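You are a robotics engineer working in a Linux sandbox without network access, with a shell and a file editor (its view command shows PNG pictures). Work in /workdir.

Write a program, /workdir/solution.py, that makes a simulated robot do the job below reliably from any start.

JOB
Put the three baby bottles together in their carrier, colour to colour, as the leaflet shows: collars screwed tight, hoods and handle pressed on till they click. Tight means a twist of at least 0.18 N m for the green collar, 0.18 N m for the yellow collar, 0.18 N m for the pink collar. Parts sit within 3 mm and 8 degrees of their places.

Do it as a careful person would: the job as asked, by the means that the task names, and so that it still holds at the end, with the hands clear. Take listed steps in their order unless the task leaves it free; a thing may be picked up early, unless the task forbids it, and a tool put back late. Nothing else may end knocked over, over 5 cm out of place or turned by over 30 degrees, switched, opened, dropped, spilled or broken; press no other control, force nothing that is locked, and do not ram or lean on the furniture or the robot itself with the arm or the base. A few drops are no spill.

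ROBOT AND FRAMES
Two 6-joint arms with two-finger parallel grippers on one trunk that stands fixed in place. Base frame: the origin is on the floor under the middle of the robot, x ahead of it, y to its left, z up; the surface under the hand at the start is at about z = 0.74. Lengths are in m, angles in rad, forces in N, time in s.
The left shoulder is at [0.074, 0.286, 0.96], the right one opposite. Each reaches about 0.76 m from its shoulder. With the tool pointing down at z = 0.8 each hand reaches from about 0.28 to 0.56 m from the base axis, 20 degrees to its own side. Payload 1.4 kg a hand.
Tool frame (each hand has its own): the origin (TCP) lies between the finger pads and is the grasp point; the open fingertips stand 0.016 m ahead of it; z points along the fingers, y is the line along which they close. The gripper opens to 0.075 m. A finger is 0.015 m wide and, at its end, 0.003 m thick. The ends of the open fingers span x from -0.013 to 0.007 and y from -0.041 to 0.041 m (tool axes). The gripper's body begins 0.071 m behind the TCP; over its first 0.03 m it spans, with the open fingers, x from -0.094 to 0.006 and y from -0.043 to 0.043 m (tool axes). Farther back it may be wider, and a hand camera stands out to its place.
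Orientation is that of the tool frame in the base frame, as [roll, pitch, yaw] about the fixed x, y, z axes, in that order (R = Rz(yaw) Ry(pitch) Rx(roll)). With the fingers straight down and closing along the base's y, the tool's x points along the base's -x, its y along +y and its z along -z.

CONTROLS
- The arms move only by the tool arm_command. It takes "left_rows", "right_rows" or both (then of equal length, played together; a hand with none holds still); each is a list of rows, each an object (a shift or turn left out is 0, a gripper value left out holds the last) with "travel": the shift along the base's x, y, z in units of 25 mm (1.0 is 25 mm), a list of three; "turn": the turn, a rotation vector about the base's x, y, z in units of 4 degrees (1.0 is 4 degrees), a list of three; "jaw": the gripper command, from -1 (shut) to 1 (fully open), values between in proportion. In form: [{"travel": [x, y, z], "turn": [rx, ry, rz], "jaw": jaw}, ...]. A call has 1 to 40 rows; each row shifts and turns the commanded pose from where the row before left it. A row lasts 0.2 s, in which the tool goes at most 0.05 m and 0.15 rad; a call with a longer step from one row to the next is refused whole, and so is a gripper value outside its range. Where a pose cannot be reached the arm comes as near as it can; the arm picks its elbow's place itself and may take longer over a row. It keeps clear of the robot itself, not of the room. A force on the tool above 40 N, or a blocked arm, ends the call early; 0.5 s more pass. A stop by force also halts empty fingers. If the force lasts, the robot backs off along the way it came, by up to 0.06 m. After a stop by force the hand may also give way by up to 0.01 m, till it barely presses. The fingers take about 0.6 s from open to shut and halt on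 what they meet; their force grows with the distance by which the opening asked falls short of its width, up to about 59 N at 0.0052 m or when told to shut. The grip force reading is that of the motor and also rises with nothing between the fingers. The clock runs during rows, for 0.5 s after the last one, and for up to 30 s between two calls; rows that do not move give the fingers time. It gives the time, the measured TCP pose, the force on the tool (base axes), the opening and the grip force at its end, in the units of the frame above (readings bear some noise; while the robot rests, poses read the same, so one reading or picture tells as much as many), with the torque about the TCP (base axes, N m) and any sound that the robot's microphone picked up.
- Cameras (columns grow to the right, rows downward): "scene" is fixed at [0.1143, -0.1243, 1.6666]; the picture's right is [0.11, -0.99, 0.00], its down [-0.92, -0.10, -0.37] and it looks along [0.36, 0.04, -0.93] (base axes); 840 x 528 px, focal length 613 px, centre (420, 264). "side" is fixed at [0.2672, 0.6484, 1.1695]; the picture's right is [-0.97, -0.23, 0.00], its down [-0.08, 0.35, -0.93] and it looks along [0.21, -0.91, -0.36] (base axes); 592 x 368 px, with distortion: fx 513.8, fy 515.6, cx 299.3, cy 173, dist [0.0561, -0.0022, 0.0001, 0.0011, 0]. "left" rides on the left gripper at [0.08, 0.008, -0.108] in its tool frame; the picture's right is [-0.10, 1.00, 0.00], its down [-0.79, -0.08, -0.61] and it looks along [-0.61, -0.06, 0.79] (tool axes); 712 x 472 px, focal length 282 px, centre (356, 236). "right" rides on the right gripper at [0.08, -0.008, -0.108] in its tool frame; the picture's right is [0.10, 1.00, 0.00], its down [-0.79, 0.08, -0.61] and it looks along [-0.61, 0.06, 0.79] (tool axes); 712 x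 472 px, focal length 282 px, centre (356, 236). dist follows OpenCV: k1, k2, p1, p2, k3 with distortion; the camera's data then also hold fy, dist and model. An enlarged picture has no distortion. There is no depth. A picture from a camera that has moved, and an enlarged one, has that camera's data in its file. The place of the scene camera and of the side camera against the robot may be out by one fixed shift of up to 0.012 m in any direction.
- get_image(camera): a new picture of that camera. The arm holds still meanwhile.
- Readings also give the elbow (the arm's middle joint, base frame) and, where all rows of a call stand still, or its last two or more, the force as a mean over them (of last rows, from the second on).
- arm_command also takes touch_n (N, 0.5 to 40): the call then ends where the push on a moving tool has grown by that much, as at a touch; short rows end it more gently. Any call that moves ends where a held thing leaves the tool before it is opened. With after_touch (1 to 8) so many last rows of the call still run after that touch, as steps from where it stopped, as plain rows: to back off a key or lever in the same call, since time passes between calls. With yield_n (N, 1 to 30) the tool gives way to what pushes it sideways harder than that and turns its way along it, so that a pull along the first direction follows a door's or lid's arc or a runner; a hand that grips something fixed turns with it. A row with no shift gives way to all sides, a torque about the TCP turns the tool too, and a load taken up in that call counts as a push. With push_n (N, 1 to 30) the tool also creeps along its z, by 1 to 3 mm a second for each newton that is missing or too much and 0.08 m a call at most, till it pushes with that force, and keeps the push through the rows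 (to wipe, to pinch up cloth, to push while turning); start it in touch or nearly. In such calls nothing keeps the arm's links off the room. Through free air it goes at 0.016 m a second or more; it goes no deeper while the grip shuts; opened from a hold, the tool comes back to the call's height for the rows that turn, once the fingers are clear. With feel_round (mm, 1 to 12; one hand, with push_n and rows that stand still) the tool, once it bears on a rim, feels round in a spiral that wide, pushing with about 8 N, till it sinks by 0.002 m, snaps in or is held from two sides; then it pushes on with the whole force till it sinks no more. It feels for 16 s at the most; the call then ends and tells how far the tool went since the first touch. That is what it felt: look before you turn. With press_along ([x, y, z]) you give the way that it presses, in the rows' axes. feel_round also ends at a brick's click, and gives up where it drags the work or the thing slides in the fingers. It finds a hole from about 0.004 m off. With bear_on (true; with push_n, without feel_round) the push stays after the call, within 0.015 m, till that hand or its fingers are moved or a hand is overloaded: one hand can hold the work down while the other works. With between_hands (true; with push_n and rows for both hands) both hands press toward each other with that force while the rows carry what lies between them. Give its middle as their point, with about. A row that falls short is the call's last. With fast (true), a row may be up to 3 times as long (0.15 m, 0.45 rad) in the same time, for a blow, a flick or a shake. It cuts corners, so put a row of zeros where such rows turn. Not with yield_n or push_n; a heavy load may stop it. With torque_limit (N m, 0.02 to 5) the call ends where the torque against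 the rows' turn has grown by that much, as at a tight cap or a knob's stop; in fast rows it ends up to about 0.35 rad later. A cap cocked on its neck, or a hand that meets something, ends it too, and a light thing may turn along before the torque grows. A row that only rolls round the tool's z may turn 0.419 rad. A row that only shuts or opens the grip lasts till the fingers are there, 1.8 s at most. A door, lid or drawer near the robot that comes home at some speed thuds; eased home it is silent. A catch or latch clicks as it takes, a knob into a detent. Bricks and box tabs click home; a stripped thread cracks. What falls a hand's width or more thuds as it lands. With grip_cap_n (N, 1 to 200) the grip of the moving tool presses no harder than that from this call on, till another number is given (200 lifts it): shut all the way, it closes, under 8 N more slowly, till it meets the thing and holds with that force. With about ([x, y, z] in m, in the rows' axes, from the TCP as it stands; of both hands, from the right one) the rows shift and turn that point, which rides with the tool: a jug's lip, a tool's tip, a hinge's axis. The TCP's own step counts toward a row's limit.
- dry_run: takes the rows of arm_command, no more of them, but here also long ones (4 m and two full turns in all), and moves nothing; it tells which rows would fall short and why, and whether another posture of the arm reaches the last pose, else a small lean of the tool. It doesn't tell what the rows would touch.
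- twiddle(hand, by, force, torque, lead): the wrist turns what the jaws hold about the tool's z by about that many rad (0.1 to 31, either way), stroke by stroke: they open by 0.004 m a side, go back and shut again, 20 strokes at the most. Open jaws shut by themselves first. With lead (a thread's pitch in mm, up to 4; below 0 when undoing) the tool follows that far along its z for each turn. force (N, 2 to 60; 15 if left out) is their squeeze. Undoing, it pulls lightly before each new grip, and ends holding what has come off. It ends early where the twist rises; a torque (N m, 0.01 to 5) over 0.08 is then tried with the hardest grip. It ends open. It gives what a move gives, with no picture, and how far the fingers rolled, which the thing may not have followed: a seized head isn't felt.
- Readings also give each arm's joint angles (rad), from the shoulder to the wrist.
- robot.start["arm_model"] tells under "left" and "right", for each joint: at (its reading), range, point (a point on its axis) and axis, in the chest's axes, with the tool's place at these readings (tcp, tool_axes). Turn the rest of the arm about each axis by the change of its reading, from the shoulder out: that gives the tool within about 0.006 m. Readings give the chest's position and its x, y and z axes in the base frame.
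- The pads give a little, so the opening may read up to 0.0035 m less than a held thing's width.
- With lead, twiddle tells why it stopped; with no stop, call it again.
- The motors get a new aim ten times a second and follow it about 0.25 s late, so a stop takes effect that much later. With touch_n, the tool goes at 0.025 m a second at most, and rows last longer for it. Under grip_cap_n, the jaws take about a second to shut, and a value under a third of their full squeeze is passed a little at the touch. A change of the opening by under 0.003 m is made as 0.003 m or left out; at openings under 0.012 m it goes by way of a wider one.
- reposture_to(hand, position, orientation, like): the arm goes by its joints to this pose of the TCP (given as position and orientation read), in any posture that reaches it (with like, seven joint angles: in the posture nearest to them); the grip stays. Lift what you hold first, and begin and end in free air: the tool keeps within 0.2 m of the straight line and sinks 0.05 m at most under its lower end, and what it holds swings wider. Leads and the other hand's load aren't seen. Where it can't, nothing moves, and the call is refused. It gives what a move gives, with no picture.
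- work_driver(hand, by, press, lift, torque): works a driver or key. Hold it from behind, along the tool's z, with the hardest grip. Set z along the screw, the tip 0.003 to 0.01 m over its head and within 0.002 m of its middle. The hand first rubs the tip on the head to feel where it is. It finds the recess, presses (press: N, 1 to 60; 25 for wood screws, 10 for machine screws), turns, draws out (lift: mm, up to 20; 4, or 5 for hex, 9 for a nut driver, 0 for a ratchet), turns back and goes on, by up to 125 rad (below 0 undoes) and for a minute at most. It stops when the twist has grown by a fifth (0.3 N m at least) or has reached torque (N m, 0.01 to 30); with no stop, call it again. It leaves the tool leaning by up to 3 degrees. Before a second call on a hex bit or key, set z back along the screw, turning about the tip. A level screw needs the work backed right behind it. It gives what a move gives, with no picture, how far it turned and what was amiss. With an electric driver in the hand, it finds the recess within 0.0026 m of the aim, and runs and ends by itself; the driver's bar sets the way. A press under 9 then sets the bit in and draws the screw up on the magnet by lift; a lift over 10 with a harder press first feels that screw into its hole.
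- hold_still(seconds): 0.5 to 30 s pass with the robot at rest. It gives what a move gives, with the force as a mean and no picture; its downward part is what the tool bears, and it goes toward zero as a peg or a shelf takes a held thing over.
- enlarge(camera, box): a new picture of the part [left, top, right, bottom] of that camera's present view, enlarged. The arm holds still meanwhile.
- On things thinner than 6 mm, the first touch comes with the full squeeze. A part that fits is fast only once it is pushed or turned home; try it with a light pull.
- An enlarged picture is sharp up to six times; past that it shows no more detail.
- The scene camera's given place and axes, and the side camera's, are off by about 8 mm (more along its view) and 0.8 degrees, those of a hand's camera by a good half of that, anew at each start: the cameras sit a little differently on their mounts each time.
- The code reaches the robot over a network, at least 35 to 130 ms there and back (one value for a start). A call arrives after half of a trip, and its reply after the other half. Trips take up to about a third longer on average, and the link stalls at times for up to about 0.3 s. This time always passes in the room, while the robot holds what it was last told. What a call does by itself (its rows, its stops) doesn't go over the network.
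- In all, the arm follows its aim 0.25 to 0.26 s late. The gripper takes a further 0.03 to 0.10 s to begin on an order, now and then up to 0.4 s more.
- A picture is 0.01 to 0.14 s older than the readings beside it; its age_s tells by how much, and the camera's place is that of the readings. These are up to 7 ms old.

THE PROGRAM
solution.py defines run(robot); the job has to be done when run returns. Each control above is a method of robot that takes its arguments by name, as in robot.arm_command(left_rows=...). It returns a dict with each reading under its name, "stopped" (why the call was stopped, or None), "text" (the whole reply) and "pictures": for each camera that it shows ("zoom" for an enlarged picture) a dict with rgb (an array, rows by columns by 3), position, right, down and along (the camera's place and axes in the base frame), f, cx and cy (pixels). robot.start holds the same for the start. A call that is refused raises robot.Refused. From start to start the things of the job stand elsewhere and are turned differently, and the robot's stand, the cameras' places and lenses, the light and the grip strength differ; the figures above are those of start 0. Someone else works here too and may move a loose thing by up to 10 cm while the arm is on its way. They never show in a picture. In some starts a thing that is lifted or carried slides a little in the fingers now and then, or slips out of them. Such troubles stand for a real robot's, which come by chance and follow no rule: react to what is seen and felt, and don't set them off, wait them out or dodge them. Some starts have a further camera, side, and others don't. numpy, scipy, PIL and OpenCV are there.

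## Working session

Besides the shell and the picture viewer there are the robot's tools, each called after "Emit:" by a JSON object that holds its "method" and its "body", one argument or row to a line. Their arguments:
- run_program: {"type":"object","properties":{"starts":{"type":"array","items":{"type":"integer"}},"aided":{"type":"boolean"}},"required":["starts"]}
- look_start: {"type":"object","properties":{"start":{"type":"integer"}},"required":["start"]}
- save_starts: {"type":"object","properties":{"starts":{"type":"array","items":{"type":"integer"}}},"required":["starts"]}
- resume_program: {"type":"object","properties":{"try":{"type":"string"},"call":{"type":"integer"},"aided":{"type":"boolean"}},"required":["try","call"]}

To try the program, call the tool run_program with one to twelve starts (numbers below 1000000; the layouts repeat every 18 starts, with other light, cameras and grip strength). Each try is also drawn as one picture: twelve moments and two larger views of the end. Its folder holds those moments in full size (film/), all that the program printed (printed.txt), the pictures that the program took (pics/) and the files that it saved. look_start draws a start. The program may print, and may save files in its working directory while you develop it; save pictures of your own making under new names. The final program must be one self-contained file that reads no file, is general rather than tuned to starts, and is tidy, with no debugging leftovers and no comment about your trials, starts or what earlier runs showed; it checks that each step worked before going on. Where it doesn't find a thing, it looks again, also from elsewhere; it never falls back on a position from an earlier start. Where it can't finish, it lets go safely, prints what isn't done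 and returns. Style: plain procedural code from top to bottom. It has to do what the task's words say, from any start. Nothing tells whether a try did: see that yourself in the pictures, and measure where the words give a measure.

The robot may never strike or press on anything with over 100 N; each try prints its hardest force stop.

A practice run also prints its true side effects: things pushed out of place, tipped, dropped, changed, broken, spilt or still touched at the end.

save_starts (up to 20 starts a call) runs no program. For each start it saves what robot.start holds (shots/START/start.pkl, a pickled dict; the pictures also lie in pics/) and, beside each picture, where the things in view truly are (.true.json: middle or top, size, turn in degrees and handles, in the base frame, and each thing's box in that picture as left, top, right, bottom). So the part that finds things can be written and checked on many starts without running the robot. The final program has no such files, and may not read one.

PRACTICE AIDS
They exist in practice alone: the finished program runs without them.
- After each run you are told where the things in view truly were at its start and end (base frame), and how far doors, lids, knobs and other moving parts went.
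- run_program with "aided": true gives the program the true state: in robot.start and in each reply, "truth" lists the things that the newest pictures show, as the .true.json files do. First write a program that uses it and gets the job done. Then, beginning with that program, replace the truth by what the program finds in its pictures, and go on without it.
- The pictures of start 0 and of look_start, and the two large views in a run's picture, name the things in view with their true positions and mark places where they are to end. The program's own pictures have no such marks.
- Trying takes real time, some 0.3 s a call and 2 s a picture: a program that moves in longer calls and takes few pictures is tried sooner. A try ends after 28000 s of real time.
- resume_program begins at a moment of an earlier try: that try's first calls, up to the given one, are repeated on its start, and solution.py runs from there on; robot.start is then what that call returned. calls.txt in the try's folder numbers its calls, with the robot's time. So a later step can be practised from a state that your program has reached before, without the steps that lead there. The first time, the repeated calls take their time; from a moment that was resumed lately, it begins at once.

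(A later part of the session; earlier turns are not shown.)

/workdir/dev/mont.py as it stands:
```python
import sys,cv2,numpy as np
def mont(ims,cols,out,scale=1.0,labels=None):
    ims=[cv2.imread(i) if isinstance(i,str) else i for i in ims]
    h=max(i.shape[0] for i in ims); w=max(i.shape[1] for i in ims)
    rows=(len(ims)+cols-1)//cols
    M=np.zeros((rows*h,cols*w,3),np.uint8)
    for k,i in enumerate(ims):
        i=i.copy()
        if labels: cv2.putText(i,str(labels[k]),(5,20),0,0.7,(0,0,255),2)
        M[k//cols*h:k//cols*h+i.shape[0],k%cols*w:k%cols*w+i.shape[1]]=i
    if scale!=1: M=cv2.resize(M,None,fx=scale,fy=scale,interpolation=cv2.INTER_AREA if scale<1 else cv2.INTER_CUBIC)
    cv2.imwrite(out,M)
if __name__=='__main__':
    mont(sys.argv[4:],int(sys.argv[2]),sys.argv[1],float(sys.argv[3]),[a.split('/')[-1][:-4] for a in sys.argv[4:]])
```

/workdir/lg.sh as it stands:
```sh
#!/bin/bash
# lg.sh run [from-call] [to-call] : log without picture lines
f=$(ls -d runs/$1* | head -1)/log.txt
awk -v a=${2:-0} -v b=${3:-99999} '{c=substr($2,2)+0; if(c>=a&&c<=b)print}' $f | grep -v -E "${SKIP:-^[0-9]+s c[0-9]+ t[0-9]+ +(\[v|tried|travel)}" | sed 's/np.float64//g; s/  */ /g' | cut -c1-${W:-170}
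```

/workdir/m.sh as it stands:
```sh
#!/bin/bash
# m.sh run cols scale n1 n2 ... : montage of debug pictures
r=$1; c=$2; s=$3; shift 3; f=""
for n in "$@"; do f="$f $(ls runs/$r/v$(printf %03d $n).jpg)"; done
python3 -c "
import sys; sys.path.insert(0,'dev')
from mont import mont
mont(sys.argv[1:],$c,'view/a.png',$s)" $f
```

Emit:
{"method": "run_program", "body": {
  "starts": [604,607,611,613,616,619],
  "aided": true
}}

```text
start 604: the program ran to its end; ended at 2651 s after 1486 calls; force stops 2, the hardest at 40 N; side effects: none; picture: runs/053_start604/film.png
truly, at the start (base frame, m): bottle carrier middle [0.584, -0.011, 0.753], turned -88.0 degrees; green baby bottle middle [0.527, 0.159, 0.796], turned 83.0 degrees; vent insert middle [0.453, -0.111, 0.749], turned -17.0 degrees; bottle teat middle [0.51, 0.232, 0.758], turned -42.0 degrees; yellow baby bottle middle [0.346, 0.16, 0.796], turned -157.0 degrees; vent insert middle [0.524, -0.17, 0.749], turned -134.0 degrees; bottle teat middle [0.435, 0.186, 0.758], turned -14.0 degrees; pink baby bottle middle [0.7, -0.019, 0.796], turned 6.0 degrees; vent insert middle [0.322, -0.061, 0.749], turned 89.0 degrees; bottle teat middle [0.632, 0.152, 0.758], turned -156.0 degrees; green collar middle [0.448, -0.025, 0.749], turned 6.0 degrees; green hood middle [0.616, -0.175, 0.763], turned 90.0 degrees; yellow collar middle [0.373, 0.037, 0.749], turned -91.0 degrees; yellow hood middle [0.703, -0.129, 0.763], turned -8.0 degrees; pink collar middle [0.466, 0.053, 0.749], turned 67.0 degrees; pink hood middle [0.384, -0.16, 0.763], turned -43.0 degrees
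truly, at the end (base frame, m): bottle carrier middle [0.58, -0.011, 0.753], turned -89.0 degrees; green baby bottle middle [0.559, 0.065, 0.803], turned -166.0 degrees; vent insert middle [0.559, 0.065, 0.857], turned 108.0 degrees; bottle teat middle [0.559, 0.065, 0.879], turned -76.0 degrees; yellow baby bottle middle [0.56, -0.012, 0.803], turned 111.0 degrees; vent insert middle [0.562, -0.088, 0.857], turned 50.0 degrees; bottle teat middle [0.563, -0.088, 0.879], turned 48.0 degrees; pink baby bottle middle [0.562, -0.088, 0.803], turned 104.0 degrees; vent insert middle [0.56, -0.012, 0.857], turned 87.0 degrees; bottle teat middle [0.56, -0.012, 0.879], turned 78.0 degrees; green collar middle [0.559, 0.065, 0.858], turned 102.0 degrees; green hood middle [0.559, 0.065, 0.882], turned 110.0 degrees; yellow collar middle [0.56, -0.012, 0.858], turned -105.0 degrees; yellow hood middle [0.56, -0.012, 0.883], turned -8.0 degrees; pink collar middle [0.562, -0.087, 0.858], turned 180.0 degrees; pink hood middle [0.562, -0.087, 0.882], turned 25.0 degrees
GET pink bottle [ 0.444 -0.     0.741]
c1020 DROP tight yellow bottle [ 0.386 -0.057  1.033] <drop c1020>
c1022 LOST yellow bottle [ 0.387 -0.056  1.03 ]
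c1025 FORGET yellow bottle [ 0.388 -0.058  1.061]
c1033 SHIFT yellow bottle [ 0.481 -0.006  0.764] [ 0.088 -0.996  0.003] cost=36.09 hand=right tilt=0.10 turn=1.05 -0.0130 <shift c1033>
c1048 NO ROUTE right [ 0.45  -0.025  0.825] (1, np.float64(0.4640910393691059)) None
c1048 NO ROUTE right [0.451 0.017 0.825] (1, np.float64(0.4640910393691059)) None
c1048 NO ROUTE right [ 0.448 -0.067  0.825] (1, np.float64(0.4640910393691059)) None
c1048 NO ROUTE right [0.359 0.033 0.825] (1, np.float64(0.4640910393691059)) None
c1048 NO ROUTE right [0.357 0.071 0.825] (1, np.float64(0.4640910393691059)) None
c1048 NO ROUTE right [ 0.399 -0.074  0.825] (1, np.float64(0.4640910393691059)) None
c1048 NO ROUTE right [ 0.489 -0.027  0.825] (1, np.float64(0.4640910393691059)) None
c1048 NO ROUTE right [ 0.446 -0.109  0.825] (1, np.float64(0.4640910393691059)) None
c1048 NO ROUTE right [0.355 0.11  0.825] (1, np.float64(0.4640910393691059)) None
c1048 NO ROUTE right [ 0.487 -0.068  0.825] (1, np.float64(0.4640910393691059)) None
c1048 NO ROUTE right [ 0.396 -0.115  0.825] (1, np.float64(0.4640910393691059)) None
c1048 NO ROUTE right [ 0.361 -0.073  0.825] (1, np.float64(0.4640910393691059)) None
c1048 NO ROUTE right [ 0.364 -0.031  0.825] (1, np.float64(0.4640910393691059)) None
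c1048 NO ROUTE right [0.315 0.07  0.825] (1, np.float64(0.4640910393691059)) None
c1048 NO ROUTE right [ 0.359 -0.114  0.825] (1, np.float64(0.4640910393691059)) None
c1051 FORGET yellow bottle [ 0.48  -0.006  0.784]
c1060 SHIFT yellow bottle [ 0.478 -0.008  0.764] [-0.012 -1.     0.004] cost=6.45 hand=right tilt=0.73 turn=0.95 -0.0130 <shift c1060>
c1078 FORGET yellow bottle [ 0.458 -0.037  0.751]
c1086 SHIFT yellow bottle [ 0.508 -0.054  0.765] [-0.089 -0.996 -0.   ] cost=10.41 hand=right tilt=-0.52 turn=-2.16 -0.0130 <shift c1086>
c1104 FORGET yellow bottle [0.425 0.048 0.751]
c1200 NOT HELD green hood 0.0433 0.90 0.80
c1202 FORGET green hood [ 0.613 -0.182  0.763]
c1264 NOT OVER True 0.42 0.93
c1274 NOT OVER True 0.50 0.94
c1283 NOT OVER True 0.46 0.93
c1297 FORGET yellow hood [ 0.419 -0.     0.75 ]
c1375 DROP handle white handle [ 0.44  -0.21   0.915] <drop c1375>
c1377 LOST white handle [ 0.441 -0.209  0.914]
c1380 FORGET white handle [ 0.439 -0.207  0.935]
All three bottles are put together in the carrier.
real 3263s calls 1486 cpu 552 rss 241

start 607: the program ran to its end; ended at 1906 s after 1116 calls; force stops 0; side effects: none; picture: runs/053_start607/film.png
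truly, at the start (base frame, m): bottle carrier middle [0.58, 0.055, 0.753], turned 92.0 degrees; green baby bottle middle [0.494, 0.229, 0.796], turned 27.0 degrees; vent insert middle [0.325, -0.006, 0.749], turned -49.0 degrees; bottle teat middle [0.291, 0.147, 0.758], turned 46.0 degrees; yellow baby bottle middle [0.401, 0.144, 0.796], turned -153.0 degrees; vent insert middle [0.501, -0.153, 0.749], turned 23.0 degrees; bottle teat middle [0.336, 0.226, 0.758], turned -60.0 degrees; pink baby bottle middle [0.618, 0.218, 0.796], turned 169.0 degrees; vent insert middle [0.355, -0.188, 0.749], turned -5.0 degrees; bottle teat middle [0.409, 0.244, 0.758], turned -62.0 degrees; green collar middle [0.418, 0.066, 0.749], turned -90.0 degrees; green hood middle [0.471, -0.065, 0.763], turned -162.0 degrees; yellow collar middle [0.344, -0.089, 0.749], turned -170.0 degrees; yellow hood middle [0.291, -0.221, 0.763], turned 108.0 degrees; pink collar middle [0.478, 0.148, 0.749], turned 69.0 degrees; pink hood middle [0.432, -0.146, 0.763], turned -34.0 degrees
truly, at the end (base frame, m): bottle carrier middle [0.575, 0.056, 0.753], turned 92.0 degrees; green baby bottle middle [0.596, -0.02, 0.803], turned -104.0 degrees; vent insert middle [0.593, 0.132, 0.857], turned 119.0 degrees; bottle teat middle [0.597, -0.02, 0.879], turned -26.0 degrees; yellow baby bottle middle [0.594, 0.057, 0.803], turned -69.0 degrees; vent insert middle [0.597, -0.021, 0.857], turned -161.0 degrees; bottle teat middle [0.594, 0.057, 0.879], turned -105.0 degrees; pink baby bottle middle [0.593, 0.132, 0.803], turned -134.0 degrees; vent insert middle [0.594, 0.057, 0.857], turned -174.0 degrees; bottle teat middle [0.593, 0.132, 0.879], turned -97.0 degrees; green collar middle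 [0.596, -0.02, 0.858], turned -8.0 degrees; green hood middle [0.471, -0.065, 0.763], turned -162.0 degrees; yellow collar middle [0.594, 0.057, 0.858], turned -11.0 degrees; yellow hood middle [0.291, -0.221, 0.763], turned 108.0 degrees; pink collar middle [0.593, 0.132, 0.858], turned 141.0 degrees; pink hood middle [0.578, 0.135, 0.89], turned -45.0 degrees
{'bottle': [2, 0.547148991581131], 'teat': [2, 0.17116584616447225], 'hood': [0, 0.831413747739698]}
c102 DROP bottle green bottle [0.535 0.047 0.873] <drop c102>
c104 LOST green bottle [0.533 0.044 0.872]
c107 FORGET green bottle [0.53  0.042 0.899]
c121 FORGET green bottle [ 0.598 -0.019  0.766]
c136 FORGET green bottle [ 0.596 -0.02   0.768]
c151 FORGET green bottle [ 0.599 -0.02   0.765]
c166 FORGET green bottle [ 0.601 -0.02   0.766]
c181 FORGET green bottle [ 0.601 -0.02   0.765]
c196 FORGET green bottle [ 0.6   -0.02   0.766]
c211 FORGET green bottle [ 0.602 -0.02   0.765]
c220 SHIFT green bottle [0.491 0.033 0.764] [-0.783 -0.622  0.   ] cost=6.52 hand=right tilt=0.63 turn=0.0135 -0.0130 <shift c220>
c235 FORGET green bottle [0.4   0.001 0.742]
c388 BALK blue vent right 0.0000 None
c527 DROP teat amber teat [0.378 0.212 0.776] <drop c527>
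c529 LOST amber teat [0.378 0.212 0.776]
c532 FORGET amber teat [0.379 0.213 0.808]
c1024 DROP hood pink hood [0.581 0.138 0.978] <drop c1024>
c1026 LOST pink hood [0.581 0.138 0.983]
c1029 FORGET pink hood [0.581 0.139 1.022]
c1115 SHIFT pink hood [0.616 0.123 0.775] [ 0.838 -0.228 -0.496] cost=inf None <shift c1115>
c1115 SWEEP pink hood None <sweep c1115>
c1115 TROUBLE Traceback (most recent call last):
  File "/workdir/src/i_steps.py", line 493, in attempt
    step()
    ~~~~^^
  File "/workdir/src/i_steps.py", line 503, in assemble
    if not advance() and
Stopped: the pink hood is out of reach
c1116 SHIFT pink hood [0.616 0.123 0.775] [ 0.838 -0.228 -0.496] cost=inf None <shift c1116>
c1116 SWEEP pink hood None <sweep c1116>
c1116 TROUBLE Traceback (most recent call last):
  File "/workdir/src/i_steps.py", line 493, in attempt
    step()
    ~~~~^^
  File "/workdir/src/i_steps.py", line 503, in assemble
    if not advance() and
Stopped: the pink hood is out of reach
c1116 SHIFT pink hood [0.616 0.123 0.775] [ 0.838 -0.228 -0.496] cost=inf None <shift c1116>
c1116 SWEEP pink hood None <sweep c1116>
c1116 TROUBLE Traceback (most recent call last):
  File "/workdir/src/i_steps.py", line 493, in attempt
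    step()
    ~~~~^^
  File "/workdir/src/i_steps.py", line 503, in assemble
    if not advance() and
Stopped: the pink hood is out of reach
Not done: green hood, yellow hood, pink hood, white handle
real 2266s calls 1116 cpu 360 rss 248

start 611: the program ran to its end; ended at 1719 s after 1051 calls; force stops 0; side effects: none; picture: runs/053_start611/film.png
truly, at the start (base frame, m): bottle carrier middle [0.582, -0.055, 0.753], turned -90.0 degrees; green baby bottle middle [0.683, -0.047, 0.796], turned -179.0 degrees; vent insert middle [0.673, -0.183, 0.749], turned 83.0 degrees; bottle teat middle [0.528, 0.165, 0.758], turned -50.0 degrees; yellow baby bottle middle [0.42, 0.19, 0.796], turned -17.0 degrees; vent insert middle [0.477, -0.122, 0.749], turned 156.0 degrees; bottle teat middle [0.491, -0.022, 0.758], turned 8.0 degrees; pink baby bottle middle [0.614, 0.177, 0.796], turned 37.0 degrees; vent insert middle [0.319, -0.143, 0.749], turned -106.0 degrees; bottle teat middle [0.564, 0.104, 0.758], turned 117.0 degrees; green collar middle [0.404, -0.161, 0.749], turned 64.0 degrees; green hood middle [0.641, -0.276, 0.763], turned 112.0 degrees; yellow collar middle [0.448, 0.069, 0.749], turned -173.0 degrees; yellow hood middle [0.475, -0.198, 0.763], turned 5.0 degrees; pink collar middle [0.407, -0.061, 0.749], turned -28.0 degrees; pink hood middle [0.566, -0.299, 0.763], turned -9.0 degrees
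truly, at the end (base frame, m): bottle carrier middle [0.58, -0.055, 0.753], turned -91.0 degrees; green baby bottle middle [0.561, 0.021, 0.803], turned -15.0 degrees; vent insert middle [0.561, -0.056, 0.857], turned -151.0 degrees; bottle teat middle [0.562, 0.021, 0.879], turned 111.0 degrees; yellow baby bottle middle [0.561, -0.056, 0.803], turned 43.0 degrees; vent insert middle [0.56, -0.131, 0.857], turned -77.0 degrees; bottle teat middle [0.56, -0.131, 0.879], turned 50.0 degrees; pink baby bottle middle [0.56, -0.131, 0.803], turned 99.0 degrees; vent insert middle [0.561, 0.021, 0.857], turned 131.0 degrees; green collar middle [0.561, 0.021, 0.858], turned -168.0 degrees; green hood middle [0.667, 0.07, 0.759], turned 34.0 degrees; yellow collar middle [0.561, -0.056, 0.858], turned -102.0 degrees; yellow hood middle [0.561, -0.056, 0.882], turned 48.0 degrees; pink collar middle [0.56, -0.131, 0.858], turned 50.0 degrees; pink hood middle [0.56, -0.131, 0.882], turned 80.0 degrees; carrier handle middle [0.339, -0.294, 0.828], turned 3.0 degrees
{'collar': [0, 0.8210836424012035], 'hood': [2, 0.7528228543591458], 'tight': [2, 0.5066264662138324]}
c276 MOVED amber teat [0.529 0.161 0.74 ] [0.528 0.154 0.74 ] [v82 left ]
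c278 MOVED amber teat [0.528 0.154 0.74 ] [0.522 0.094 0.74 ] [v84 left ]
c396 DROP collar pink collar [ 0.562 -0.135  0.947] <drop c396>
c398 LOST pink collar [ 0.563 -0.135  0.948]
c401 FORGET pink collar [ 0.564 -0.134  0.981]
c834 DROP tight yellow bottle [ 0.468 -0.025  0.856] <drop c834>
c836 LOST yellow bottle [ 0.472 -0.024  0.856]
c839 FORGET yellow bottle [ 0.474 -0.024  0.885]
c844 MOVED yellow hood [ 0.474 -0.204  0.74 ] [ 0.47  -0.211  0.74 ] [v247 scene ]
c847 SHIFT yellow bottle [ 0.31  -0.103  0.765] [ 0.454 -0.891  0.004] cost=8.47 hand=right tilt=0.84 turn=1.37 -0.0130 <shift c847>
c863 FORGET yellow bottle [ 0.421 -0.081  0.742]
c1031 DROP hood green hood [ 0.569 -0.029  0.973] <drop c1031>
c1033 LOST green hood [ 0.567 -0.028  0.967]
c1036 FORGET green hood [ 0.561 -0.032  0.983]
c1050 SHIFT green hood [0.651 0.086 0.756] [ 0.422 -0.867 -0.265] cost=inf None <shift c1050>
c1050 SWEEP green hood None <sweep c1050>
c1050 TROUBLE Traceback (most recent call last):
  File "/workdir/src/i_steps.py", line 493, in attempt
    step()
    ~~~~^^
  File "/workdir/src/i_steps.py", line 503, in assemble
    if not advance() and
Stopped: the green hood is out of reach
c1051 SHIFT green hood [0.651 0.086 0.756] [ 0.422 -0.867 -0.265] cost=inf None <shift c1051>
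c1051 SWEEP green hood None <sweep c1051>
c1051 TROUBLE Traceback (most recent call last):
  File "/workdir/src/i_steps.py", line 493, in attempt
    step()
    ~~~~^^
  File "/workdir/src/i_steps.py", line 503, in assemble
    if not advance() and
Stopped: the green hood is out of reach
c1051 SHIFT green hood [0.651 0.086 0.756] [ 0.422 -0.867 -0.265] cost=inf None <shift c1051>
c1051 SWEEP green hood None <sweep c1051>
c1051 TROUBLE Traceback (most recent call last):
  File "/workdir/src/i_steps.py", line 493, in attempt
    step()
    ~~~~^^
  File "/workdir/src/i_steps.py", line 503, in assemble
    if not advance() and
Stopped: the green hood is out of reach
Not done: green hood, white handle
real 2072s calls 1051 cpu 246 rss 242

start 613: the program ran to its end; ended at 1966 s after 1179 calls; force stops 0; side effects: none; picture: runs/053_start613/film.png
truly, at the start (base frame, m): bottle carrier middle [0.572, -0.084, 0.753], turned -99.0 degrees; green baby bottle middle [0.524, 0.099, 0.796], turned 173.0 degrees; vent insert middle [0.319, 0.154, 0.749], turned -89.0 degrees; bottle teat middle [0.357, -0.099, 0.758], turned -41.0 degrees; yellow baby bottle middle [0.444, 0.123, 0.796], turned 29.0 degrees; vent insert middle [0.351, -0.248, 0.749], turned 83.0 degrees; bottle teat middle [0.457, -0.036, 0.758], turned 23.0 degrees; pink baby bottle middle [0.652, 0.102, 0.796], turned -32.0 degrees; vent insert middle [0.343, -0.18, 0.749], turned -159.0 degrees; bottle teat middle [0.516, -0.269, 0.758], turned 111.0 degrees; green collar middle [0.445, -0.263, 0.749], turned 10.0 degrees; green hood middle [0.463, -0.34, 0.763], turned 61.0 degrees; yellow collar middle [0.357, -0.021, 0.749], turned -168.0 degrees; yellow hood middle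 [0.607, -0.291, 0.763], turned -66.0 degrees; pink collar middle [0.449, -0.148, 0.749], turned 171.0 degrees; pink hood middle [0.364, -0.348, 0.763], turned 89.0 degrees
truly, at the end (base frame, m): bottle carrier middle [0.569, -0.085, 0.753], turned -99.0 degrees; green baby bottle middle [0.561, -0.007, 0.803], turned -129.0 degrees; bottle teat middle [0.561, -0.008, 0.879], turned 33.0 degrees; yellow baby bottle middle [0.549, -0.083, 0.803], turned 121.0 degrees; vent insert middle [0.538, -0.158, 0.857], turned -77.0 degrees; bottle teat middle [0.549, -0.083, 0.879], turned 61.0 degrees; pink baby bottle middle [0.538, -0.158, 0.803], turned 161.0 degrees; vent insert middle [0.561, -0.008, 0.857], turned 29.0 degrees; bottle teat middle [0.538, -0.158, 0.879], turned -49.0 degrees; green collar middle [0.561, -0.007, 0.858], turned -175.0 degrees; green hood middle [0.561, -0.007, 0.883], turned 139.0 degrees; yellow collar middle [0.549, -0.083, 0.858], turned -93.0 degrees; yellow hood middle [0.549, -0.083, 0.882], turned 18.0 degrees; pink collar middle [0.538, -0.158, 0.858], turned 28.0 degrees; pink hood middle [0.538, -0.158, 0.882], turned -147.0 degrees; carrier handle middle [0.604, -0.091, 0.835], turned 127.0 degrees
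{'vent': [0, 0.21063088552415898], 'collar': [1, 0.4814498966039159], 'slack': [0, 0.7931984688127296]}
c136 DROP vent blue vent [ 0.353 -0.251  0.828] <drop c136>
c138 LOST blue vent [ 0.354 -0.251  0.828]
c141 FORGET blue vent [ 0.354 -0.251  0.859]
c155 SHIFT blue vent [ 0.346 -0.263  0.753] [ 0.515  0.853 -0.086] cost=15.82 hand=right tilt=-0.31 turn=0.90 -0.0130 <shift c155>
c158 MOVED blue vent [ 0.346 -0.262  0.753] [ 0.353 -0.251  0.74 ] [v52 right ]
c504 DROP slack pink bottle [ 0.428 -0.027  1.03 ] <drop c504>
c506 NOT TIGHT TRUE [0.43, 0.002] z0.735 y-165.0 t90
c507 LOST pink bottle [ 0.539 -0.157  0.794]
c510 FORGET pink bottle [ 0.545 -0.155  0.824]
c518 SHIFT pink bottle [ 0.444 -0.052  0.764] [-0.258  0.966  0.002] cost=5.07 hand=left tilt=0.73 turn=-0.57 -0.0130 <shift c518>
c534 FORGET pink bottle [0.421 0.02  0.742]
c675 DROP collar yellow collar [ 0.437 -0.026  0.898] <drop c675>
c677 LOST yellow collar [ 0.436 -0.028  0.898]
c680 FORGET yellow collar [ 0.437 -0.029  0.926]
All three bottles are put together in the carrier.
real 2334s calls 1179 cpu 249 rss 242

start 616: the program ran to its end; ended at 283 s after 169 calls; force stops 0; side effects: none; picture: runs/053_start616/film.png
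truly, at the start (base frame, m): bottle carrier middle [0.483, -0.005, 0.753], turned -90.0 degrees; green baby bottle middle [0.426, 0.183, 0.796], turned -94.0 degrees; vent insert middle [0.334, 0.121, 0.749], turned -102.0 degrees; bottle teat middle [0.323, 0.246, 0.758], turned -63.0 degrees; yellow baby bottle middle [0.312, 0.056, 0.796], turned -90.0 degrees; vent insert middle [0.322, -0.191, 0.749], turned -168.0 degrees; bottle teat middle [0.25, 0.211, 0.758], turned -69.0 degrees; pink baby bottle middle [0.498, 0.222, 0.796], turned -102.0 degrees; vent insert middle [0.238, -0.317, 0.749], turned 177.0 degrees; bottle teat middle [0.312, -0.254, 0.758], turned 117.0 degrees; green collar middle [0.388, -0.056, 0.749], turned 171.0 degrees; green hood middle [0.524, -0.23, 0.763], turned -78.0 degrees; yellow collar middle [0.585, -0.009, 0.749], turned 146.0 degrees; yellow hood middle [0.421, -0.236, 0.763], turned 53.0 degrees; pink collar middle [0.31, -0.068, 0.749], turned 44.0 degrees; pink hood middle [0.235, -0.082, 0.763], turned 27.0 degrees
truly, at the end (base frame, m): bottle carrier middle [0.482, -0.005, 0.753], turned -90.0 degrees; green baby bottle middle [0.462, 0.072, 0.803], turned -167.0 degrees; vent insert middle [0.334, 0.121, 0.749], turned -102.0 degrees; bottle teat middle [0.323, 0.246, 0.758], turned -63.0 degrees; yellow baby bottle middle [0.463, -0.004, 0.803], turned -117.0 degrees; vent insert middle [0.322, -0.191, 0.749], turned -168.0 degrees; bottle teat middle [0.25, 0.211, 0.758], turned -69.0 degrees; pink baby bottle middle [0.552, -0.013, 0.764], turned -180.0 degrees; vent insert middle [0.238, -0.317, 0.749], turned 177.0 degrees; bottle teat middle [0.312, -0.254, 0.758], turned 117.0 degrees; green collar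 middle [0.338, 0.02, 0.749], turned -166.0 degrees; green hood middle [0.524, -0.23, 0.763], turned -78.0 degrees; yellow collar middle [0.596, -0.01, 0.749], turned 141.0 degrees; yellow hood middle [0.421, -0.236, 0.763], turned 53.0 degrees; pink collar middle [0.31, -0.068, 0.749], turned 44.0 degrees; pink hood middle [0.235, -0.082, 0.763], turned 27.0 degrees
{'teat': [0, 0.4724058023325869], 'slack': [0, 0.8181600900251641], 'bottle': [2, 0.814832851009642]}
c133 DROP bottle pink bottle [ 0.476 -0.058  0.889] <drop c133>
c135 LOST pink bottle [ 0.476 -0.059  0.889]
c138 FORGET pink bottle [ 0.474 -0.057  0.919]
c143 MOVED yellow collar [ 0.588 -0.007  0.74 ] [ 0.6   -0.008  0.74 ] [v39 scene ]
c146 SHIFT yellow collar [ 0.6   -0.008  0.74 ] [0. 0. 1.] cost=inf None <shift c146>
c146 SHIFT pink bottle [ 0.555 -0.067  0.765] [ 0.004  1.    -0.013] cost=inf None <shift c146>
c146 SWEEP pink bottle None <sweep c146>
c146 SHIFT yellow collar [ 0.6   -0.008  0.74 ] [0. 0. 1.] cost=inf None <shift c146>
c146 SHIFT green collar [ 0.391 -0.054  0.74 ] [-0.     0.002  1.   ] cost=8.71 hand=right tilt=0.42 turn=-0.17 0.0025 <shift c146>
c160 FORGET green collar [0.34  0.022 0.743]
c168 SHIFT pink bottle [ 0.556 -0.067  0.764] [-0.     1.    -0.006] cost=inf None <shift c168>
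c168 SWEEP pink bottle None <sweep c168>
c168 TROUBLE Traceback (most recent call last):
  File "/workdir/src/i_steps.py", line 493, in attempt
    step()
    ~~~~^^
  File "/workdir/src/i_steps.py", line 503, in assemble
    if not advance() and
Stopped: the pink bottle is out of reach
c169 SHIFT pink bottle [ 0.556 -0.067  0.764] [-0.     1.    -0.006] cost=inf None <shift c169>
c169 SWEEP pink bottle None <sweep c169>
c169 TROUBLE Traceback (most recent call last):
  File "/workdir/src/i_steps.py", line 493, in attempt
    step()
    ~~~~^^
  File "/workdir/src/i_steps.py", line 503, in assemble
    if not advance() and
Stopped: the pink bottle is out of reach
c169 SHIFT pink bottle [ 0.556 -0.067  0.764] [-0.     1.    -0.006] cost=inf None <shift c169>
c169 SWEEP pink bottle None <sweep c169>
c169 TROUBLE Traceback (most recent call last):
  File "/workdir/src/i_steps.py", line 493, in attempt
    step()
    ~~~~^^
  File "/workdir/src/i_steps.py", line 503, in assemble
    if not advance() and
Stopped: the pink bottle is out of reach
Not done: pink bottle, green vent, yellow vent, pink vent, green teat, yellow teat, pink teat, green collar, yellow collar, pink collar, green hood, yellow hood, pink hood, white handle, tightening the green collar, tightening the yellow collar, tightening the pink collar
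real 298s calls 169 cpu 95 rss 241

start 619: the program ran to its end; ended at 1742 s after 1060 calls; force stops 0; side effects: none; picture: runs/053_start619/film.png
truly, at the start (base frame, m): bottle carrier middle [0.482, -0.053, 0.753], turned -88.0 degrees; green baby bottle middle [0.487, 0.158, 0.796], turned 23.0 degrees; vent insert middle [0.376, -0.046, 0.749], turned -2.0 degrees; bottle teat middle [0.35, 0.033, 0.758], turned 102.0 degrees; yellow baby bottle middle [0.316, 0.112, 0.796], turned 124.0 degrees; vent insert middle [0.288, -0.284, 0.749], turned 139.0 degrees; bottle teat middle [0.243, 0.146, 0.758], turned 3.0 degrees; pink baby bottle middle [0.571, 0.138, 0.796], turned -83.0 degrees; vent insert middle [0.223, -0.232, 0.749], turned -171.0 degrees; bottle teat middle [0.284, -0.006, 0.758], turned -106.0 degrees; green collar middle [0.586, -0.173, 0.749], turned 170.0 degrees; green hood middle [0.57, -0.264, 0.763], turned -15.0 degrees; yellow collar middle [0.292, -0.177, 0.749], turned -174.0 degrees; yellow hood middle [0.48, -0.272, 0.763], turned -55.0 degrees; pink collar middle [0.295, -0.079, 0.749], turned -144.0 degrees; pink hood middle [0.356, -0.298, 0.763], turned 83.0 degrees
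truly, at the end (base frame, m): bottle carrier middle [0.48, -0.054, 0.753], turned -89.0 degrees; green baby bottle middle [0.458, 0.021, 0.803], turned 57.0 degrees; vent insert middle [0.462, -0.131, 0.857], turned 96.0 degrees; bottle teat middle [0.463, -0.131, 0.879], turned 89.0 degrees; yellow baby bottle middle [0.46, -0.055, 0.803], turned -170.0 degrees; vent insert middle [0.458, 0.021, 0.857], turned -72.0 degrees; bottle teat middle [0.461, -0.055, 0.879], turned -88.0 degrees; pink baby bottle middle [0.462, -0.131, 0.803], turned -38.0 degrees; vent insert middle [0.461, -0.055, 0.857], turned 22.0 degrees; bottle teat middle [0.458, 0.02, 0.879], turned -53.0 degrees; green collar middle [0.458, 0.021, 0.858], turned -51.0 degrees; green hood middle [0.458, 0.021, 0.882], turned 63.0 degrees; yellow collar middle [0.46, -0.055, 0.858], turned -69.0 degrees; yellow hood middle [0.46, -0.055, 0.882], turned -17.0 degrees; pink collar middle [0.462, -0.131, 0.858], turned -117.0 degrees; pink hood middle [0.462, -0.131, 0.882], turned 167.0 degrees
{'vent': [0, 0.4088245408108129], 'teat': [2, 0.384855249660325], 'handle': [0, 0.22288884821828814]}
c118 DROP vent blue vent [ 0.377 -0.046  0.871] <drop c118>
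c120 LOST blue vent [ 0.376 -0.046  0.873]
c123 FORGET blue vent [ 0.377 -0.046  0.903]
c305 DROP teat amber teat [0.338 0.057 0.851] <drop c305>
c307 LOST amber teat [0.339 0.053 0.849]
c310 FORGET amber teat [0.338 0.053 0.879]
c338 SHIFT amber teat [ 0.383 -0.022  0.757] [-0.535  0.766 -0.356] cost=17.12 hand=left tilt=0.84 turn=-0.18 -0.0092 <shift c338>
c353 FORGET amber teat [0.362 0.079 0.748]
c982 DROP handle white handle [ 0.355 -0.204  0.907] <drop c982>
c984 LOST white handle [ 0.356 -0.204  0.907]
c987 FORGET white handle [ 0.358 -0.204  0.937]
All three bottles are put together in the carrier.
real 2104s calls 1060 cpu 322 rss 241
```

```bash
cd /workdir; SKIP='tried|home|creep|pre ' W=220 ./lg.sh 053_start604 1185 1300; grep REPLY runs/053_start604/log.txt | grep -v "None s\|None c\|None \[" | cut -c1-200 | head
```

```text
2585s c1185 t2144 tip [ 0.7 -1.3 1.9] 44.65
2593s c1186 t2146 REPLY None snap []
2593s c1186 t2146 press 15 [-0.6 -2.1 -1.2] 1 [-0.7 1. 0.8 0.6 0.1 -0.2]
2598s c1189 t2148 [v382 left ho0.93/61 ho0.91/111 bo0.90/199 ho0.92/259 bo0.76/133]
2598s c1189 t2148 [v383 right ho0.98/82 bo0.92/115 bo0.90/242 ho0.90/261 ca0.97/241 bo0.86/526]
2598s c1189 t2148 sits pink hood 0.3 -0.6 0.4 0.91 TRUE [0.562, -0.087] z0.859 y24.0 t0
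2598s c1189 t2148 == next green hood [ 0.617 -0.182] right 4.3 <hood c1189>
2598s c1189 t2148 travel left [0.246 0.467 1.02 ] (7, (0.8413891838834402)) 19
2602s c1191 t2154 travel right [ 0.61 -0.182 0.824] (61, (1.6181813847287685)) 21
2605s c1193 t2160 [v384 right ]
2607s c1195 t2162 [v385 right ho0.93/41 ho0.80/255 ca0.94/48]
2611s c1198 t2169 at green hood right tilt 45 turn -10 miss [-0.2 -0.702 0.476] 0.80
2614s c1200 t2172 NOT HELD green hood 0.0433 0.90 0.80
2616s c1202 t2175 FORGET green hood [ 0.613 -0.182 0.763]
2616s c1202 t2175 travel right [ 0.246 -0.467 1.02 ] (30, (1.921014967767995)) 21
2621s c1207 t2180 searched scene [] [v386 scene ]
2621s c1207 t2180 travel right [ 0.46 -0.143 0.87 ] (8, (0.5502858412798184)) 13
2625s c1209 t2184 [v387 right ]
2626s c1210 t2184 closely green hood True [ 0.616 -0.181 0.738] [-0.017 -0.012 1. ] [v388 right ho0.97/37 bo0.87/155 ha0.94/270 bo0.95/76 ca0.83/260 bo0.87/194 ho0.85/230] TRUE [0.612, -0.173] z0.74 y89.0 t0
2626s c1210 t2184 == next green hood [ 0.613 -0.181] right 4.2 <hood c1210>
2628s c1211 t2186 travel right [ 0.606 -0.181 0.824] (61, (1.8550213124208303)) 17
2631s c1213 t2190 [v389 right ]
2633s c1215 t2193 [v390 right ho0.29/24 bo0.50/32 ca0.82/91 ho0.86/246]
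2636s c1217 t2197 at green hood right tilt 45 turn -10 miss [-1.5 -0.5 -0.4] 0.86
2639s c1220 t2200 [v391 right ho0.98/49 ho0.71/208]
2639s c1220 t2200 held [ 8.9 1.1 16.3] [ 0.628 -0.089] 0.0424 0.71
2640s c1220 t2200 travel right [0.557 0.055 0.933] (76, (3.093132030218856)) 29
2646s c1221 t2208 fell short [ -8.4 1.8 -19.7]
2648s c1222 t2209 travel left [0.47 0.212 0.93 ] (1, (0.45793522115003704)) 14
2655s c1225 t2213 [v392 left ho0.83/30 bo0.84/287 bo0.90/193 ca0.97/62 bo0.96/234 ho0.94/126]
2655s c1225 t2213 [v393 right ]
2655s c1225 t2213 <over c1225>
2680s c1233 t2229 [v394 left ho0.94/34 bo0.87/230 bo0.94/224 ca0.88/109 bo0.88/242 ho0.88/169]
2680s c1233 t2229 [v395 right bo0.74/226 bo0.82/148 ho0.86/219]
2680s c1233 t2229 off [ 0. 0.4 -1.6] 0.5 True 0.87 0.81
2687s c1236 t2231 [v396 left ho0.97/32 bo0.89/227 bo0.92/222 ca0.88/155 bo0.90/240 ho0.84/170]
2687s c1236 t2231 [v397 right bo0.73/210 bo0.85/161 ho0.75/246]
2687s c1236 t2231 sits green hood 0.5 0.6 0.4 0.79 TRUE [0.559, 0.065] z0.86 y110.0 t0
2691s c1240 t2236 [v398 left bo0.85/252 bo0.85/240 ho0.79/184]
2691s c1240 t2236 [v399 right bo0.44/9 bo0.90/67 ho0.84/200]
2694s c1242 t2240 tip [ 0.6 -0.1 2.8] 45.45
2702s c1243 t2243 REPLY None snap []
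2702s c1243 t2243 press 15 [ 3.4 2.2 -2.1] 2 [ 0.6 1. 0.8 0.7 -0.1 0.1]
2706s c1246 t2244 [v400 left ho0.97/33 bo0.91/225 bo0.94/250 ca0.85/157 bo0.87/350 ho0.89/257]
2706s c1246 t2244 [v401 right bo0.82/191 bo0.90/116 ho0.86/257]
2706s c1246 t2244 sits green hood 0.2 -0.3 0.1 0.88 TRUE [0.559, 0.065] z0.859 y110.0 t0
2706s c1246 t2244 == next yellow hood [ 0.704 -0.137] right 6.1 <hood c1246>
2707s c1246 t2244 travel left [0.246 0.467 1.02 ] (1, (0.44955526767540527)) 15
2710s c1247 t2249 travel right [ 0.697 -0.138 0.824] (28, (0.7928783618281521)) 14
2712s c1249 t2253 [v402 right ]
2714s c1251 t2255 [v403 right ho0.35/246]
2715s c1251 t2255 refit yellow hood 0.78 [v404 right ho0.58/246]
2716s c1252 t2257 REPLY stopped in row 1 (right hand): the force on the tool passed its limit at 40 N (the readings are from after the stop); the commanded pose is now the measured one None []
2719s c1254 t2262 REPLY stopped in row 8 (right hand): the force on the tool passed its limit at 40 N (the readings are from after the stop); the commanded pose is now the measured one None []
2723s c1256 t2267 at yellow hood right tilt 48 turn 0 miss [-1.2 0.1 4.6] 0.78
2727s c1259 t2270 [v405 right ho0.22/244]
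2728s c1259 t2270 refit yellow hood 0.22 [v406 right ho0.23/244]
2730s c1260 t2270 [v407 right ho0.21/246]
2731s c1260 t2270 refit yellow hood 0.68 [v408 right ho0.37/208]
2731s c1260 t2270 held [20. -5.6 3.2] [16.7 7. ] 0.0424 0.68
2731s c1260 t2270 travel right [ 0.565 -0.014 0.935] (61, (2.0117716194868587)) 25
2738s c1261 t2278 travel left [0.402 0.179 0.956] (1, (0.36458914147556576)) 13
2743s c1264 t2282 [v409 left ho0.21/85 bo0.87/150 bo0.91/256 bo0.90/264]
2743s c1264 t2282 [v410 right ]
2744s c1264 t2282 refit yellow hood 0.42 [v411 left ho0.20/82 bo0.87/150 bo0.91/256 bo0.90/264]
2745s c1264 t2282 refit yellow hood 0.42 [v412 right ho0.47/139]
2745s c1264 t2282 NOT OVER True 0.42 0.93
2747s c1265 t2282 [v413 right ho0.48/232 bo0.73/48 bo0.46/28 bo0.50/12]
2748s c1265 t2282 refit yellow hood 0.48 [v414 right ho0.46/206 bo0.73/48 bo0.46/28 bo0.50/12]
2750s c1266 t2282 [v415 right ho0.53/235 bo0.67/48 bo0.50/28 bo0.58/12]
2750s c1266 t2282 refit yellow hood 0.53 [v416 right ho0.48/206 bo0.67/48 bo0.50/28 bo0.58/12]
2753s c1268 t2282 [v417 left ho0.25/24]
2753s c1268 t2282 [v418 right ]
2755s c1269 t2282 [v419 left ho0.27/22]
2757s c1270 t2282 [v420 right ]
2757s c1270 t2282 travel right [ 0.566 -0.014 0.935] (1, (0.15785949450265355)) 2
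2760s c1271 t2290 travel left [0.489 0.145 0.93 ] (1, (0.1264012643282935)) 3
2763s c1274 t2292 [v421 left ho0.43/86 bo0.82/131 bo0.92/189 bo0.93/188]
2763s c1274 t2292 [v422 right ]
2764s c1274 t2292 refit yellow hood 0.50 [v423 left ho0.28/85 bo0.82/131 bo0.92/189 bo0.93/188]
2765s c1274 t2292 refit yellow hood 0.50 [v424 right ]
2765s c1274 t2292 NOT OVER True 0.50 0.94
2767s c1275 t2292 [v425 right ho0.50/235 bo0.62/29]
2768s c1275 t2292 refit yellow hood 0.50 [v426 right ho0.26/203 bo0.62/29]
2771s c1277 t2292 [v427 left ho0.42/31]
2771s c1277 t2292 [v428 right ]
2773s c1278 t2292 [v429 left ho0.42/31]
2775s c1279 t2292 [v430 right ]
2775s c1279 t2292 travel right [ 0.566 -0.013 0.935] (1, (0.12241264230336842)) 1
2777s c1280 t2298 travel left [0.489 0.145 0.93 ] (1, (0.0016432168811434918)) 1
2780s c1283 t2299 [v431 left ho0.30/83 bo0.87/157 bo0.92/179 bo0.90/198]
2780s c1283 t2299 [v432 right ]
2781s c1283 t2299 refit yellow hood 0.46 [v433 left ho0.16/83 bo0.87/157 bo0.92/179 bo0.90/198]
2781s c1283 t2299 refit yellow hood 0.46 [v434 right ]
2781s c1283 t2299 NOT OVER True 0.46 0.93
2783s c1284 t2299 [v435 right ho0.51/235 bo0.76/49 bo0.63/35 bo0.87/31]
2784s c1284 t2299 refit yellow hood 0.51 [v436 right ho0.47/207 bo0.76/49 bo0.63/35 bo0.87/31]
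2787s c1286 t2299 [v437 left ho0.31/29]
2787s c1286 t2299 [v438 right ]
2789s c1287 t2299 [v439 left ho0.34/29]
2790s c1288 t2299 [v440 right ]
2792s c1289 t2306 travel left [0.246 0.467 1.02 ] (1, (0.5058520821929148)) 15
2796s c1290 t2310 set down 15.16 [0.42 0. 0.74]
2797s c1290 t2310 travel right [0.423 0.014 0.795] (25, (0.35157615176963)) 13
2802s c1292 t2314 [v441 right ho0.49/232 bo0.82/112 ca0.96/280]
2803s c1292 t2314 refit yellow hood 0.49 [v442 right ho0.43/203 bo0.82/112 ca0.96/280]
2805s c1293 t2314 [v443 right ho0.49/231 bo0.79/112 ca0.96/280]
2805s c1293 t2314 refit yellow hood 0.49 [v444 right ho0.41/203 bo0.79/112 ca0.96/280]
2807s c1294 t2314 [v445 right ho0.49/227 bo0.79/112 ca0.96/281]
2808s c1294 t2314 refit yellow hood 0.49 [v446 right ho0.42/203 bo0.79/112 ca0.96/281]
2814s c1297 t2324 FORGET yellow hood [ 0.419 -0. 0.75 ]
2814s c1297 t2324 travel right [ 0.246 -0.467 1.02 ] (13, (0.7242641464508583)) 19
2817s c1299 t2329 [v447 scene ]
2818s c1299 t2329 travel right [ 0.431 -0.105 0.884] (10, (0.5052266020945566)) 13
325s c257 t367 REPLY None thud []
1140s c717 t1113 REPLY stopped in row 18 (right hand): the held thing left the tool; the commanded pose is now the measured one thud, thud []
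2060s c1021 t1733 REPLY None thud []
2941s c1376 t2445 REPLY None thud []
```

```bash
cd /workdir; SKIP='home|creep|pre ' W=220 ./lg.sh 053_start607 100 152;  SKIP='home|creep|pre ' W=220 ./lg.sh 053_start607 208 222; SKIP='home|creep|pre ' W=220 ./lg.sh 053_start607 380 392
```

```text
140s c101 t141 [v33 right ]
140s c101 t141 held [59.2 -0.2 47.3] [1.4 1.7] 0.0456 0.98
141s c101 t141 travel right [ 0.602 -0.025 0.86 ] (61, (1.699653196709799)) 20
143s c102 t144 DROP bottle green bottle [0.535 0.047 0.873] <drop c102>
143s c103 t145 REPLY None thud []
145s c104 t149 LOST green bottle [0.533 0.044 0.872]
148s c107 t154 FORGET green bottle [0.53 0.042 0.899]
148s c107 t154 travel right [ 0.246 -0.467 1.02 ] (3, (0.6900930182321149)) 17
163s c112 t158 tried green bottle 0.96 [0.489 0.037 0.764] 0.0000 True
163s c112 t158 searched scene [] [v34 scene ]
164s c112 t158 travel right [ 0.372 -0.041 0.863] (1, (0.5576905986043933)) 13
169s c114 t171 [v35 right ]
169s c115 t171 closely green bottle True [ 0.598 -0.019 0.766] [ 0.056 -0.014 0.998] [v36 right co0.90/31 ho0.99/92 te0.72/58 ve0.93/57 te0.81/62 ho0.98/42 co0.97/130 ve1.00/63 te0.75/48 ve0.92/53 ha0.88/66 ca0.96/68 bo0
173s c115 t171 == next green bottle [ 0.598 -0.019] right 2.7 <bottle c115>
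174s c116 t176 travel right [ 0.596 -0.025 0.92 ] (6, (0.3831240458001286)) 10
176s c118 t178 [v37 right bo0.00/208]
177s c119 t178 [v38 right bo0.00/278]
178s c119 t178 refit green bottle 0.0000 [v39 right bo0.00/251]
178s c119 t178 travel left [0.484 0.116 0.885] (1, (0.5478481201738176)) 13
181s c121 t184 [v40 left ve0.75/40 bo0.96/260 ho0.79/66 bo0.45/107 ha0.91/22 ca0.83/234 bo0.09/353]
182s c121 t184 refit green bottle 0.09 [v41 left ve0.75/40 bo0.96/260 ho0.79/66 bo0.45/107 ha0.91/22 ca0.83/234 bo0.05/378]
182s c121 t184 FORGET green bottle [ 0.598 -0.019 0.766]
182s c121 t184 travel left [0.246 0.467 1.02 ] (3, (0.5513809184977075)) 14
184s c122 t188 travel right [ 0.246 -0.467 1.02 ] (6, (0.6876584156237744)) 18
203s c127 t193 tried green bottle 0.93 [0.497 0.027 0.764] 0.0000 True
203s c127 t193 searched scene [] [v42 scene ]
203s c127 t193 travel right [ 0.372 -0.041 0.863] (1, (0.5462053990422046)) 13
210s c129 t207 [v43 right ]
211s c130 t207 closely green bottle True [ 0.596 -0.019 0.768] [0.095 0.008 0.995] [v44 right co0.93/41 ho0.98/92 te0.78/58 ve0.93/58 te0.83/64 ho1.00/44 co0.96/136 ve1.00/64 te0.81/48 ve0.92/40 ha0.86/74 ca0.93/115 bo0.
216s c130 t207 == next green bottle [ 0.596 -0.019] right 2.6 <bottle c130>
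218s c131 t213 travel right [ 0.597 -0.025 0.922] (6, (0.3856946595890309)) 10
220s c133 t215 [v45 right bo0.00/203]
222s c134 t215 [v46 right bo0.02/263]
224s c134 t215 refit green bottle 0.0152 [v47 right bo0.00/249]
224s c134 t215 travel left [0.484 0.117 0.886] (2, (0.5522665341133896)) 13
227s c136 t220 [v48 left ve0.80/45 bo0.96/303 ho0.82/62 bo0.70/129 ha1.00/8 ca0.86/238 bo0.07/374]
228s c136 t220 refit green bottle 0.0695 [v49 left ve0.80/45 bo0.96/303 ho0.82/62 bo0.70/129 ha1.00/8 ca0.86/238 bo0.04/375]
228s c136 t220 FORGET green bottle [ 0.596 -0.02 0.768]
228s c136 t220 travel left [0.246 0.467 1.02 ] (3, (0.5530648396846676)) 14
230s c137 t225 travel right [ 0.246 -0.467 1.02 ] (6, (0.6893842393477031)) 18
243s c142 t230 tried green bottle 0.96 [0.489 0.037 0.764] 0.0000 True
243s c142 t230 searched scene [] [v50 scene ]
243s c142 t230 travel right [ 0.372 -0.042 0.863] (1, (0.5454652181360997)) 13
248s c144 t242 [v51 right ]
248s c145 t242 closely green bottle True [ 0.599 -0.02 0.765] [0.027 0.002 1. ] [v52 right co0.97/37 ho0.97/92 te0.78/58 ve0.89/57 te0.83/64 ho0.98/44 co0.98/132 ve1.00/64 te0.80/50 ve0.95/44 ha0.86/73 ca0.97/96 bo0.86/4
251s c145 t242 == next green bottle [ 0.599 -0.02 ] right 2.5 <bottle c145>
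252s c146 t246 travel right [ 0.596 -0.026 0.919] (6, (0.3826197840772446)) 10
254s c148 t249 [v53 right bo0.00/204]
255s c149 t249 [v54 right bo0.00/275]
255s c149 t249 refit green bottle 0.0000 [v55 right bo0.00/231]
256s c149 t249 travel left [0.483 0.116 0.884] (1, (0.5383507198270191)) 13
258s c151 t253 [v56 left ve0.83/47 bo0.98/299 ho0.80/65 bo0.37/98 ha1.00/10 ca0.84/248 bo0.05/348]
259s c151 t253 refit green bottle 0.0517 [v57 left ve0.83/47 bo0.98/299 ho0.80/65 bo0.37/98 ha1.00/10 ca0.84/248 bo0.06/385]
259s c151 t253 FORGET green bottle [ 0.599 -0.02 0.765]
259s c151 t253 travel left [0.246 0.467 1.02 ] (3, (0.5530113815627569)) 14
261s c152 t258 travel right [ 0.246 -0.467 1.02 ] (6, (0.6870935283240944)) 18
371s c208 t375 [v85 right bo0.17/206]
372s c209 t375 [v86 right bo0.10/267]
373s c209 t375 refit green bottle 0.10 [v87 right bo0.00/241]
373s c209 t375 travel left [0.486 0.119 0.884] (1, (0.5433803206998534)) 13
375s c211 t380 [v88 left ve0.81/32 bo0.96/314 ho0.77/62 bo0.28/93 ca0.87/256 bo0.07/347]
377s c211 t380 refit green bottle 0.0692 [v89 left ve0.81/32 bo0.96/314 ho0.77/62 bo0.28/93 ca0.87/256 bo0.04/352]
377s c211 t380 FORGET green bottle [ 0.602 -0.02 0.765]
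377s c211 t380 travel left [0.246 0.467 1.02 ] (3, (0.553364802676147)) 14
378s c212 t384 travel right [ 0.246 -0.467 1.02 ] (6, (0.6968284543538055)) 18
390s c217 t389 tried green bottle 0.94 [0.497 0.027 0.764] 0.0000 True
390s c217 t389 searched scene [] [v90 scene ]
390s c217 t389 travel right [ 0.372 -0.042 0.863] (1, (0.5390795784994107)) 13
394s c219 t400 [v91 right ]
398s c220 t400 tried green bottle 0.98 [0.489 0.035 0.764] 0.0000 True
398s c220 t400 closely green bottle True [0.491 0.033 0.764] [-0.783 -0.622 0. ] [v92 right co0.95/40 ho0.98/91 te0.76/58 ve0.93/58 te0.86/64 ho1.00/44 co0.97/132 ve1.00/64 te0.77/48 ve0.90/42 ha0.96/75 ca0.91/127 bo0.98
402s c220 t400 SHIFT green bottle [0.491 0.033 0.764] [-0.783 -0.622 0. ] cost=6.52 hand=right tilt=0.63 turn=0.0135 -0.0130 <shift c220>
405s c221 t408 travel right [ 0.441 -0.007 0.83 ] (2, (0.13438613194997867)) 7
596s c381 t637 [v139 left bo0.90/167 bo0.50/111 ve0.94/138 bo0.83/194]
596s c381 t637 [v140 right bo0.95/132 bo0.79/227 ve0.98/83 ca0.93/46 bo0.92/238]
596s c381 t637 sits blue vent 0.3 0.8 0.5 0.95 TRUE [0.599, 0.055] z0.848 y69.0 t0
597s c382 t639 == next blue vent [ 0.506 -0.152] right 1.8 <vent c382>
597s c382 t639 travel left [0.246 0.467 1.02 ] (2, (0.6971489487732124)) 16
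600s c384 t645 travel right [ 0.499 -0.152 0.799] (2, (0.2296563815425924)) 12
602s c386 t648 [v141 right ]
604s c388 t650 [v142 right ho0.67/187 ho0.82/93 ha0.93/114 ca0.95/104 bo0.18/11]
604s c388 t650 BALK blue vent right 0.0000 None
604s c389 t652 == next blue vent [ 0.506 -0.152] left 2.9 <vent c389>
605s c389 t652 travel right [ 0.246 -0.467 1.02 ] (10, (0.7244852246406621)) 15
607s c391 t658 travel left [ 0.506 -0.145 0.798] (10, (1.0526696341549135)) 24
```

```bash
cd /workdir; sed -n '1198,1203p;715,720p;1250,1260p' runs/053_start604/calls.txt | cut -c1-260; ./m.sh 053_start604 3 0.75 402 403 404 405 408 413
```

```text
715 1106.7 s arm_command
716 1106.8 s enlarge
717 1112.6 s arm_command
718 1117.0 s arm_command
719 1118.2 s arm_command
720 1120.3 s arm_command
1198 2168.9 s arm_command
1199 2171.1 s arm_command
1200 2172.3 s arm_command
1201 2173.3 s arm_command
1202 2174.7 s arm_command
1203 2179.7 s arm_command
1250 2255.2 s arm_command
1251 2255.2 s enlarge
1252 2257.2 s arm_command
1253 2259.8 s arm_command
1254 2262.0 s arm_command
1255 2264.8 s arm_command
1256 2266.8 s arm_command
1257 2268.8 s arm_command
1258 2270.2 s arm_command
1259 2270.2 s enlarge
1260 2271.2 s enlarge
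```

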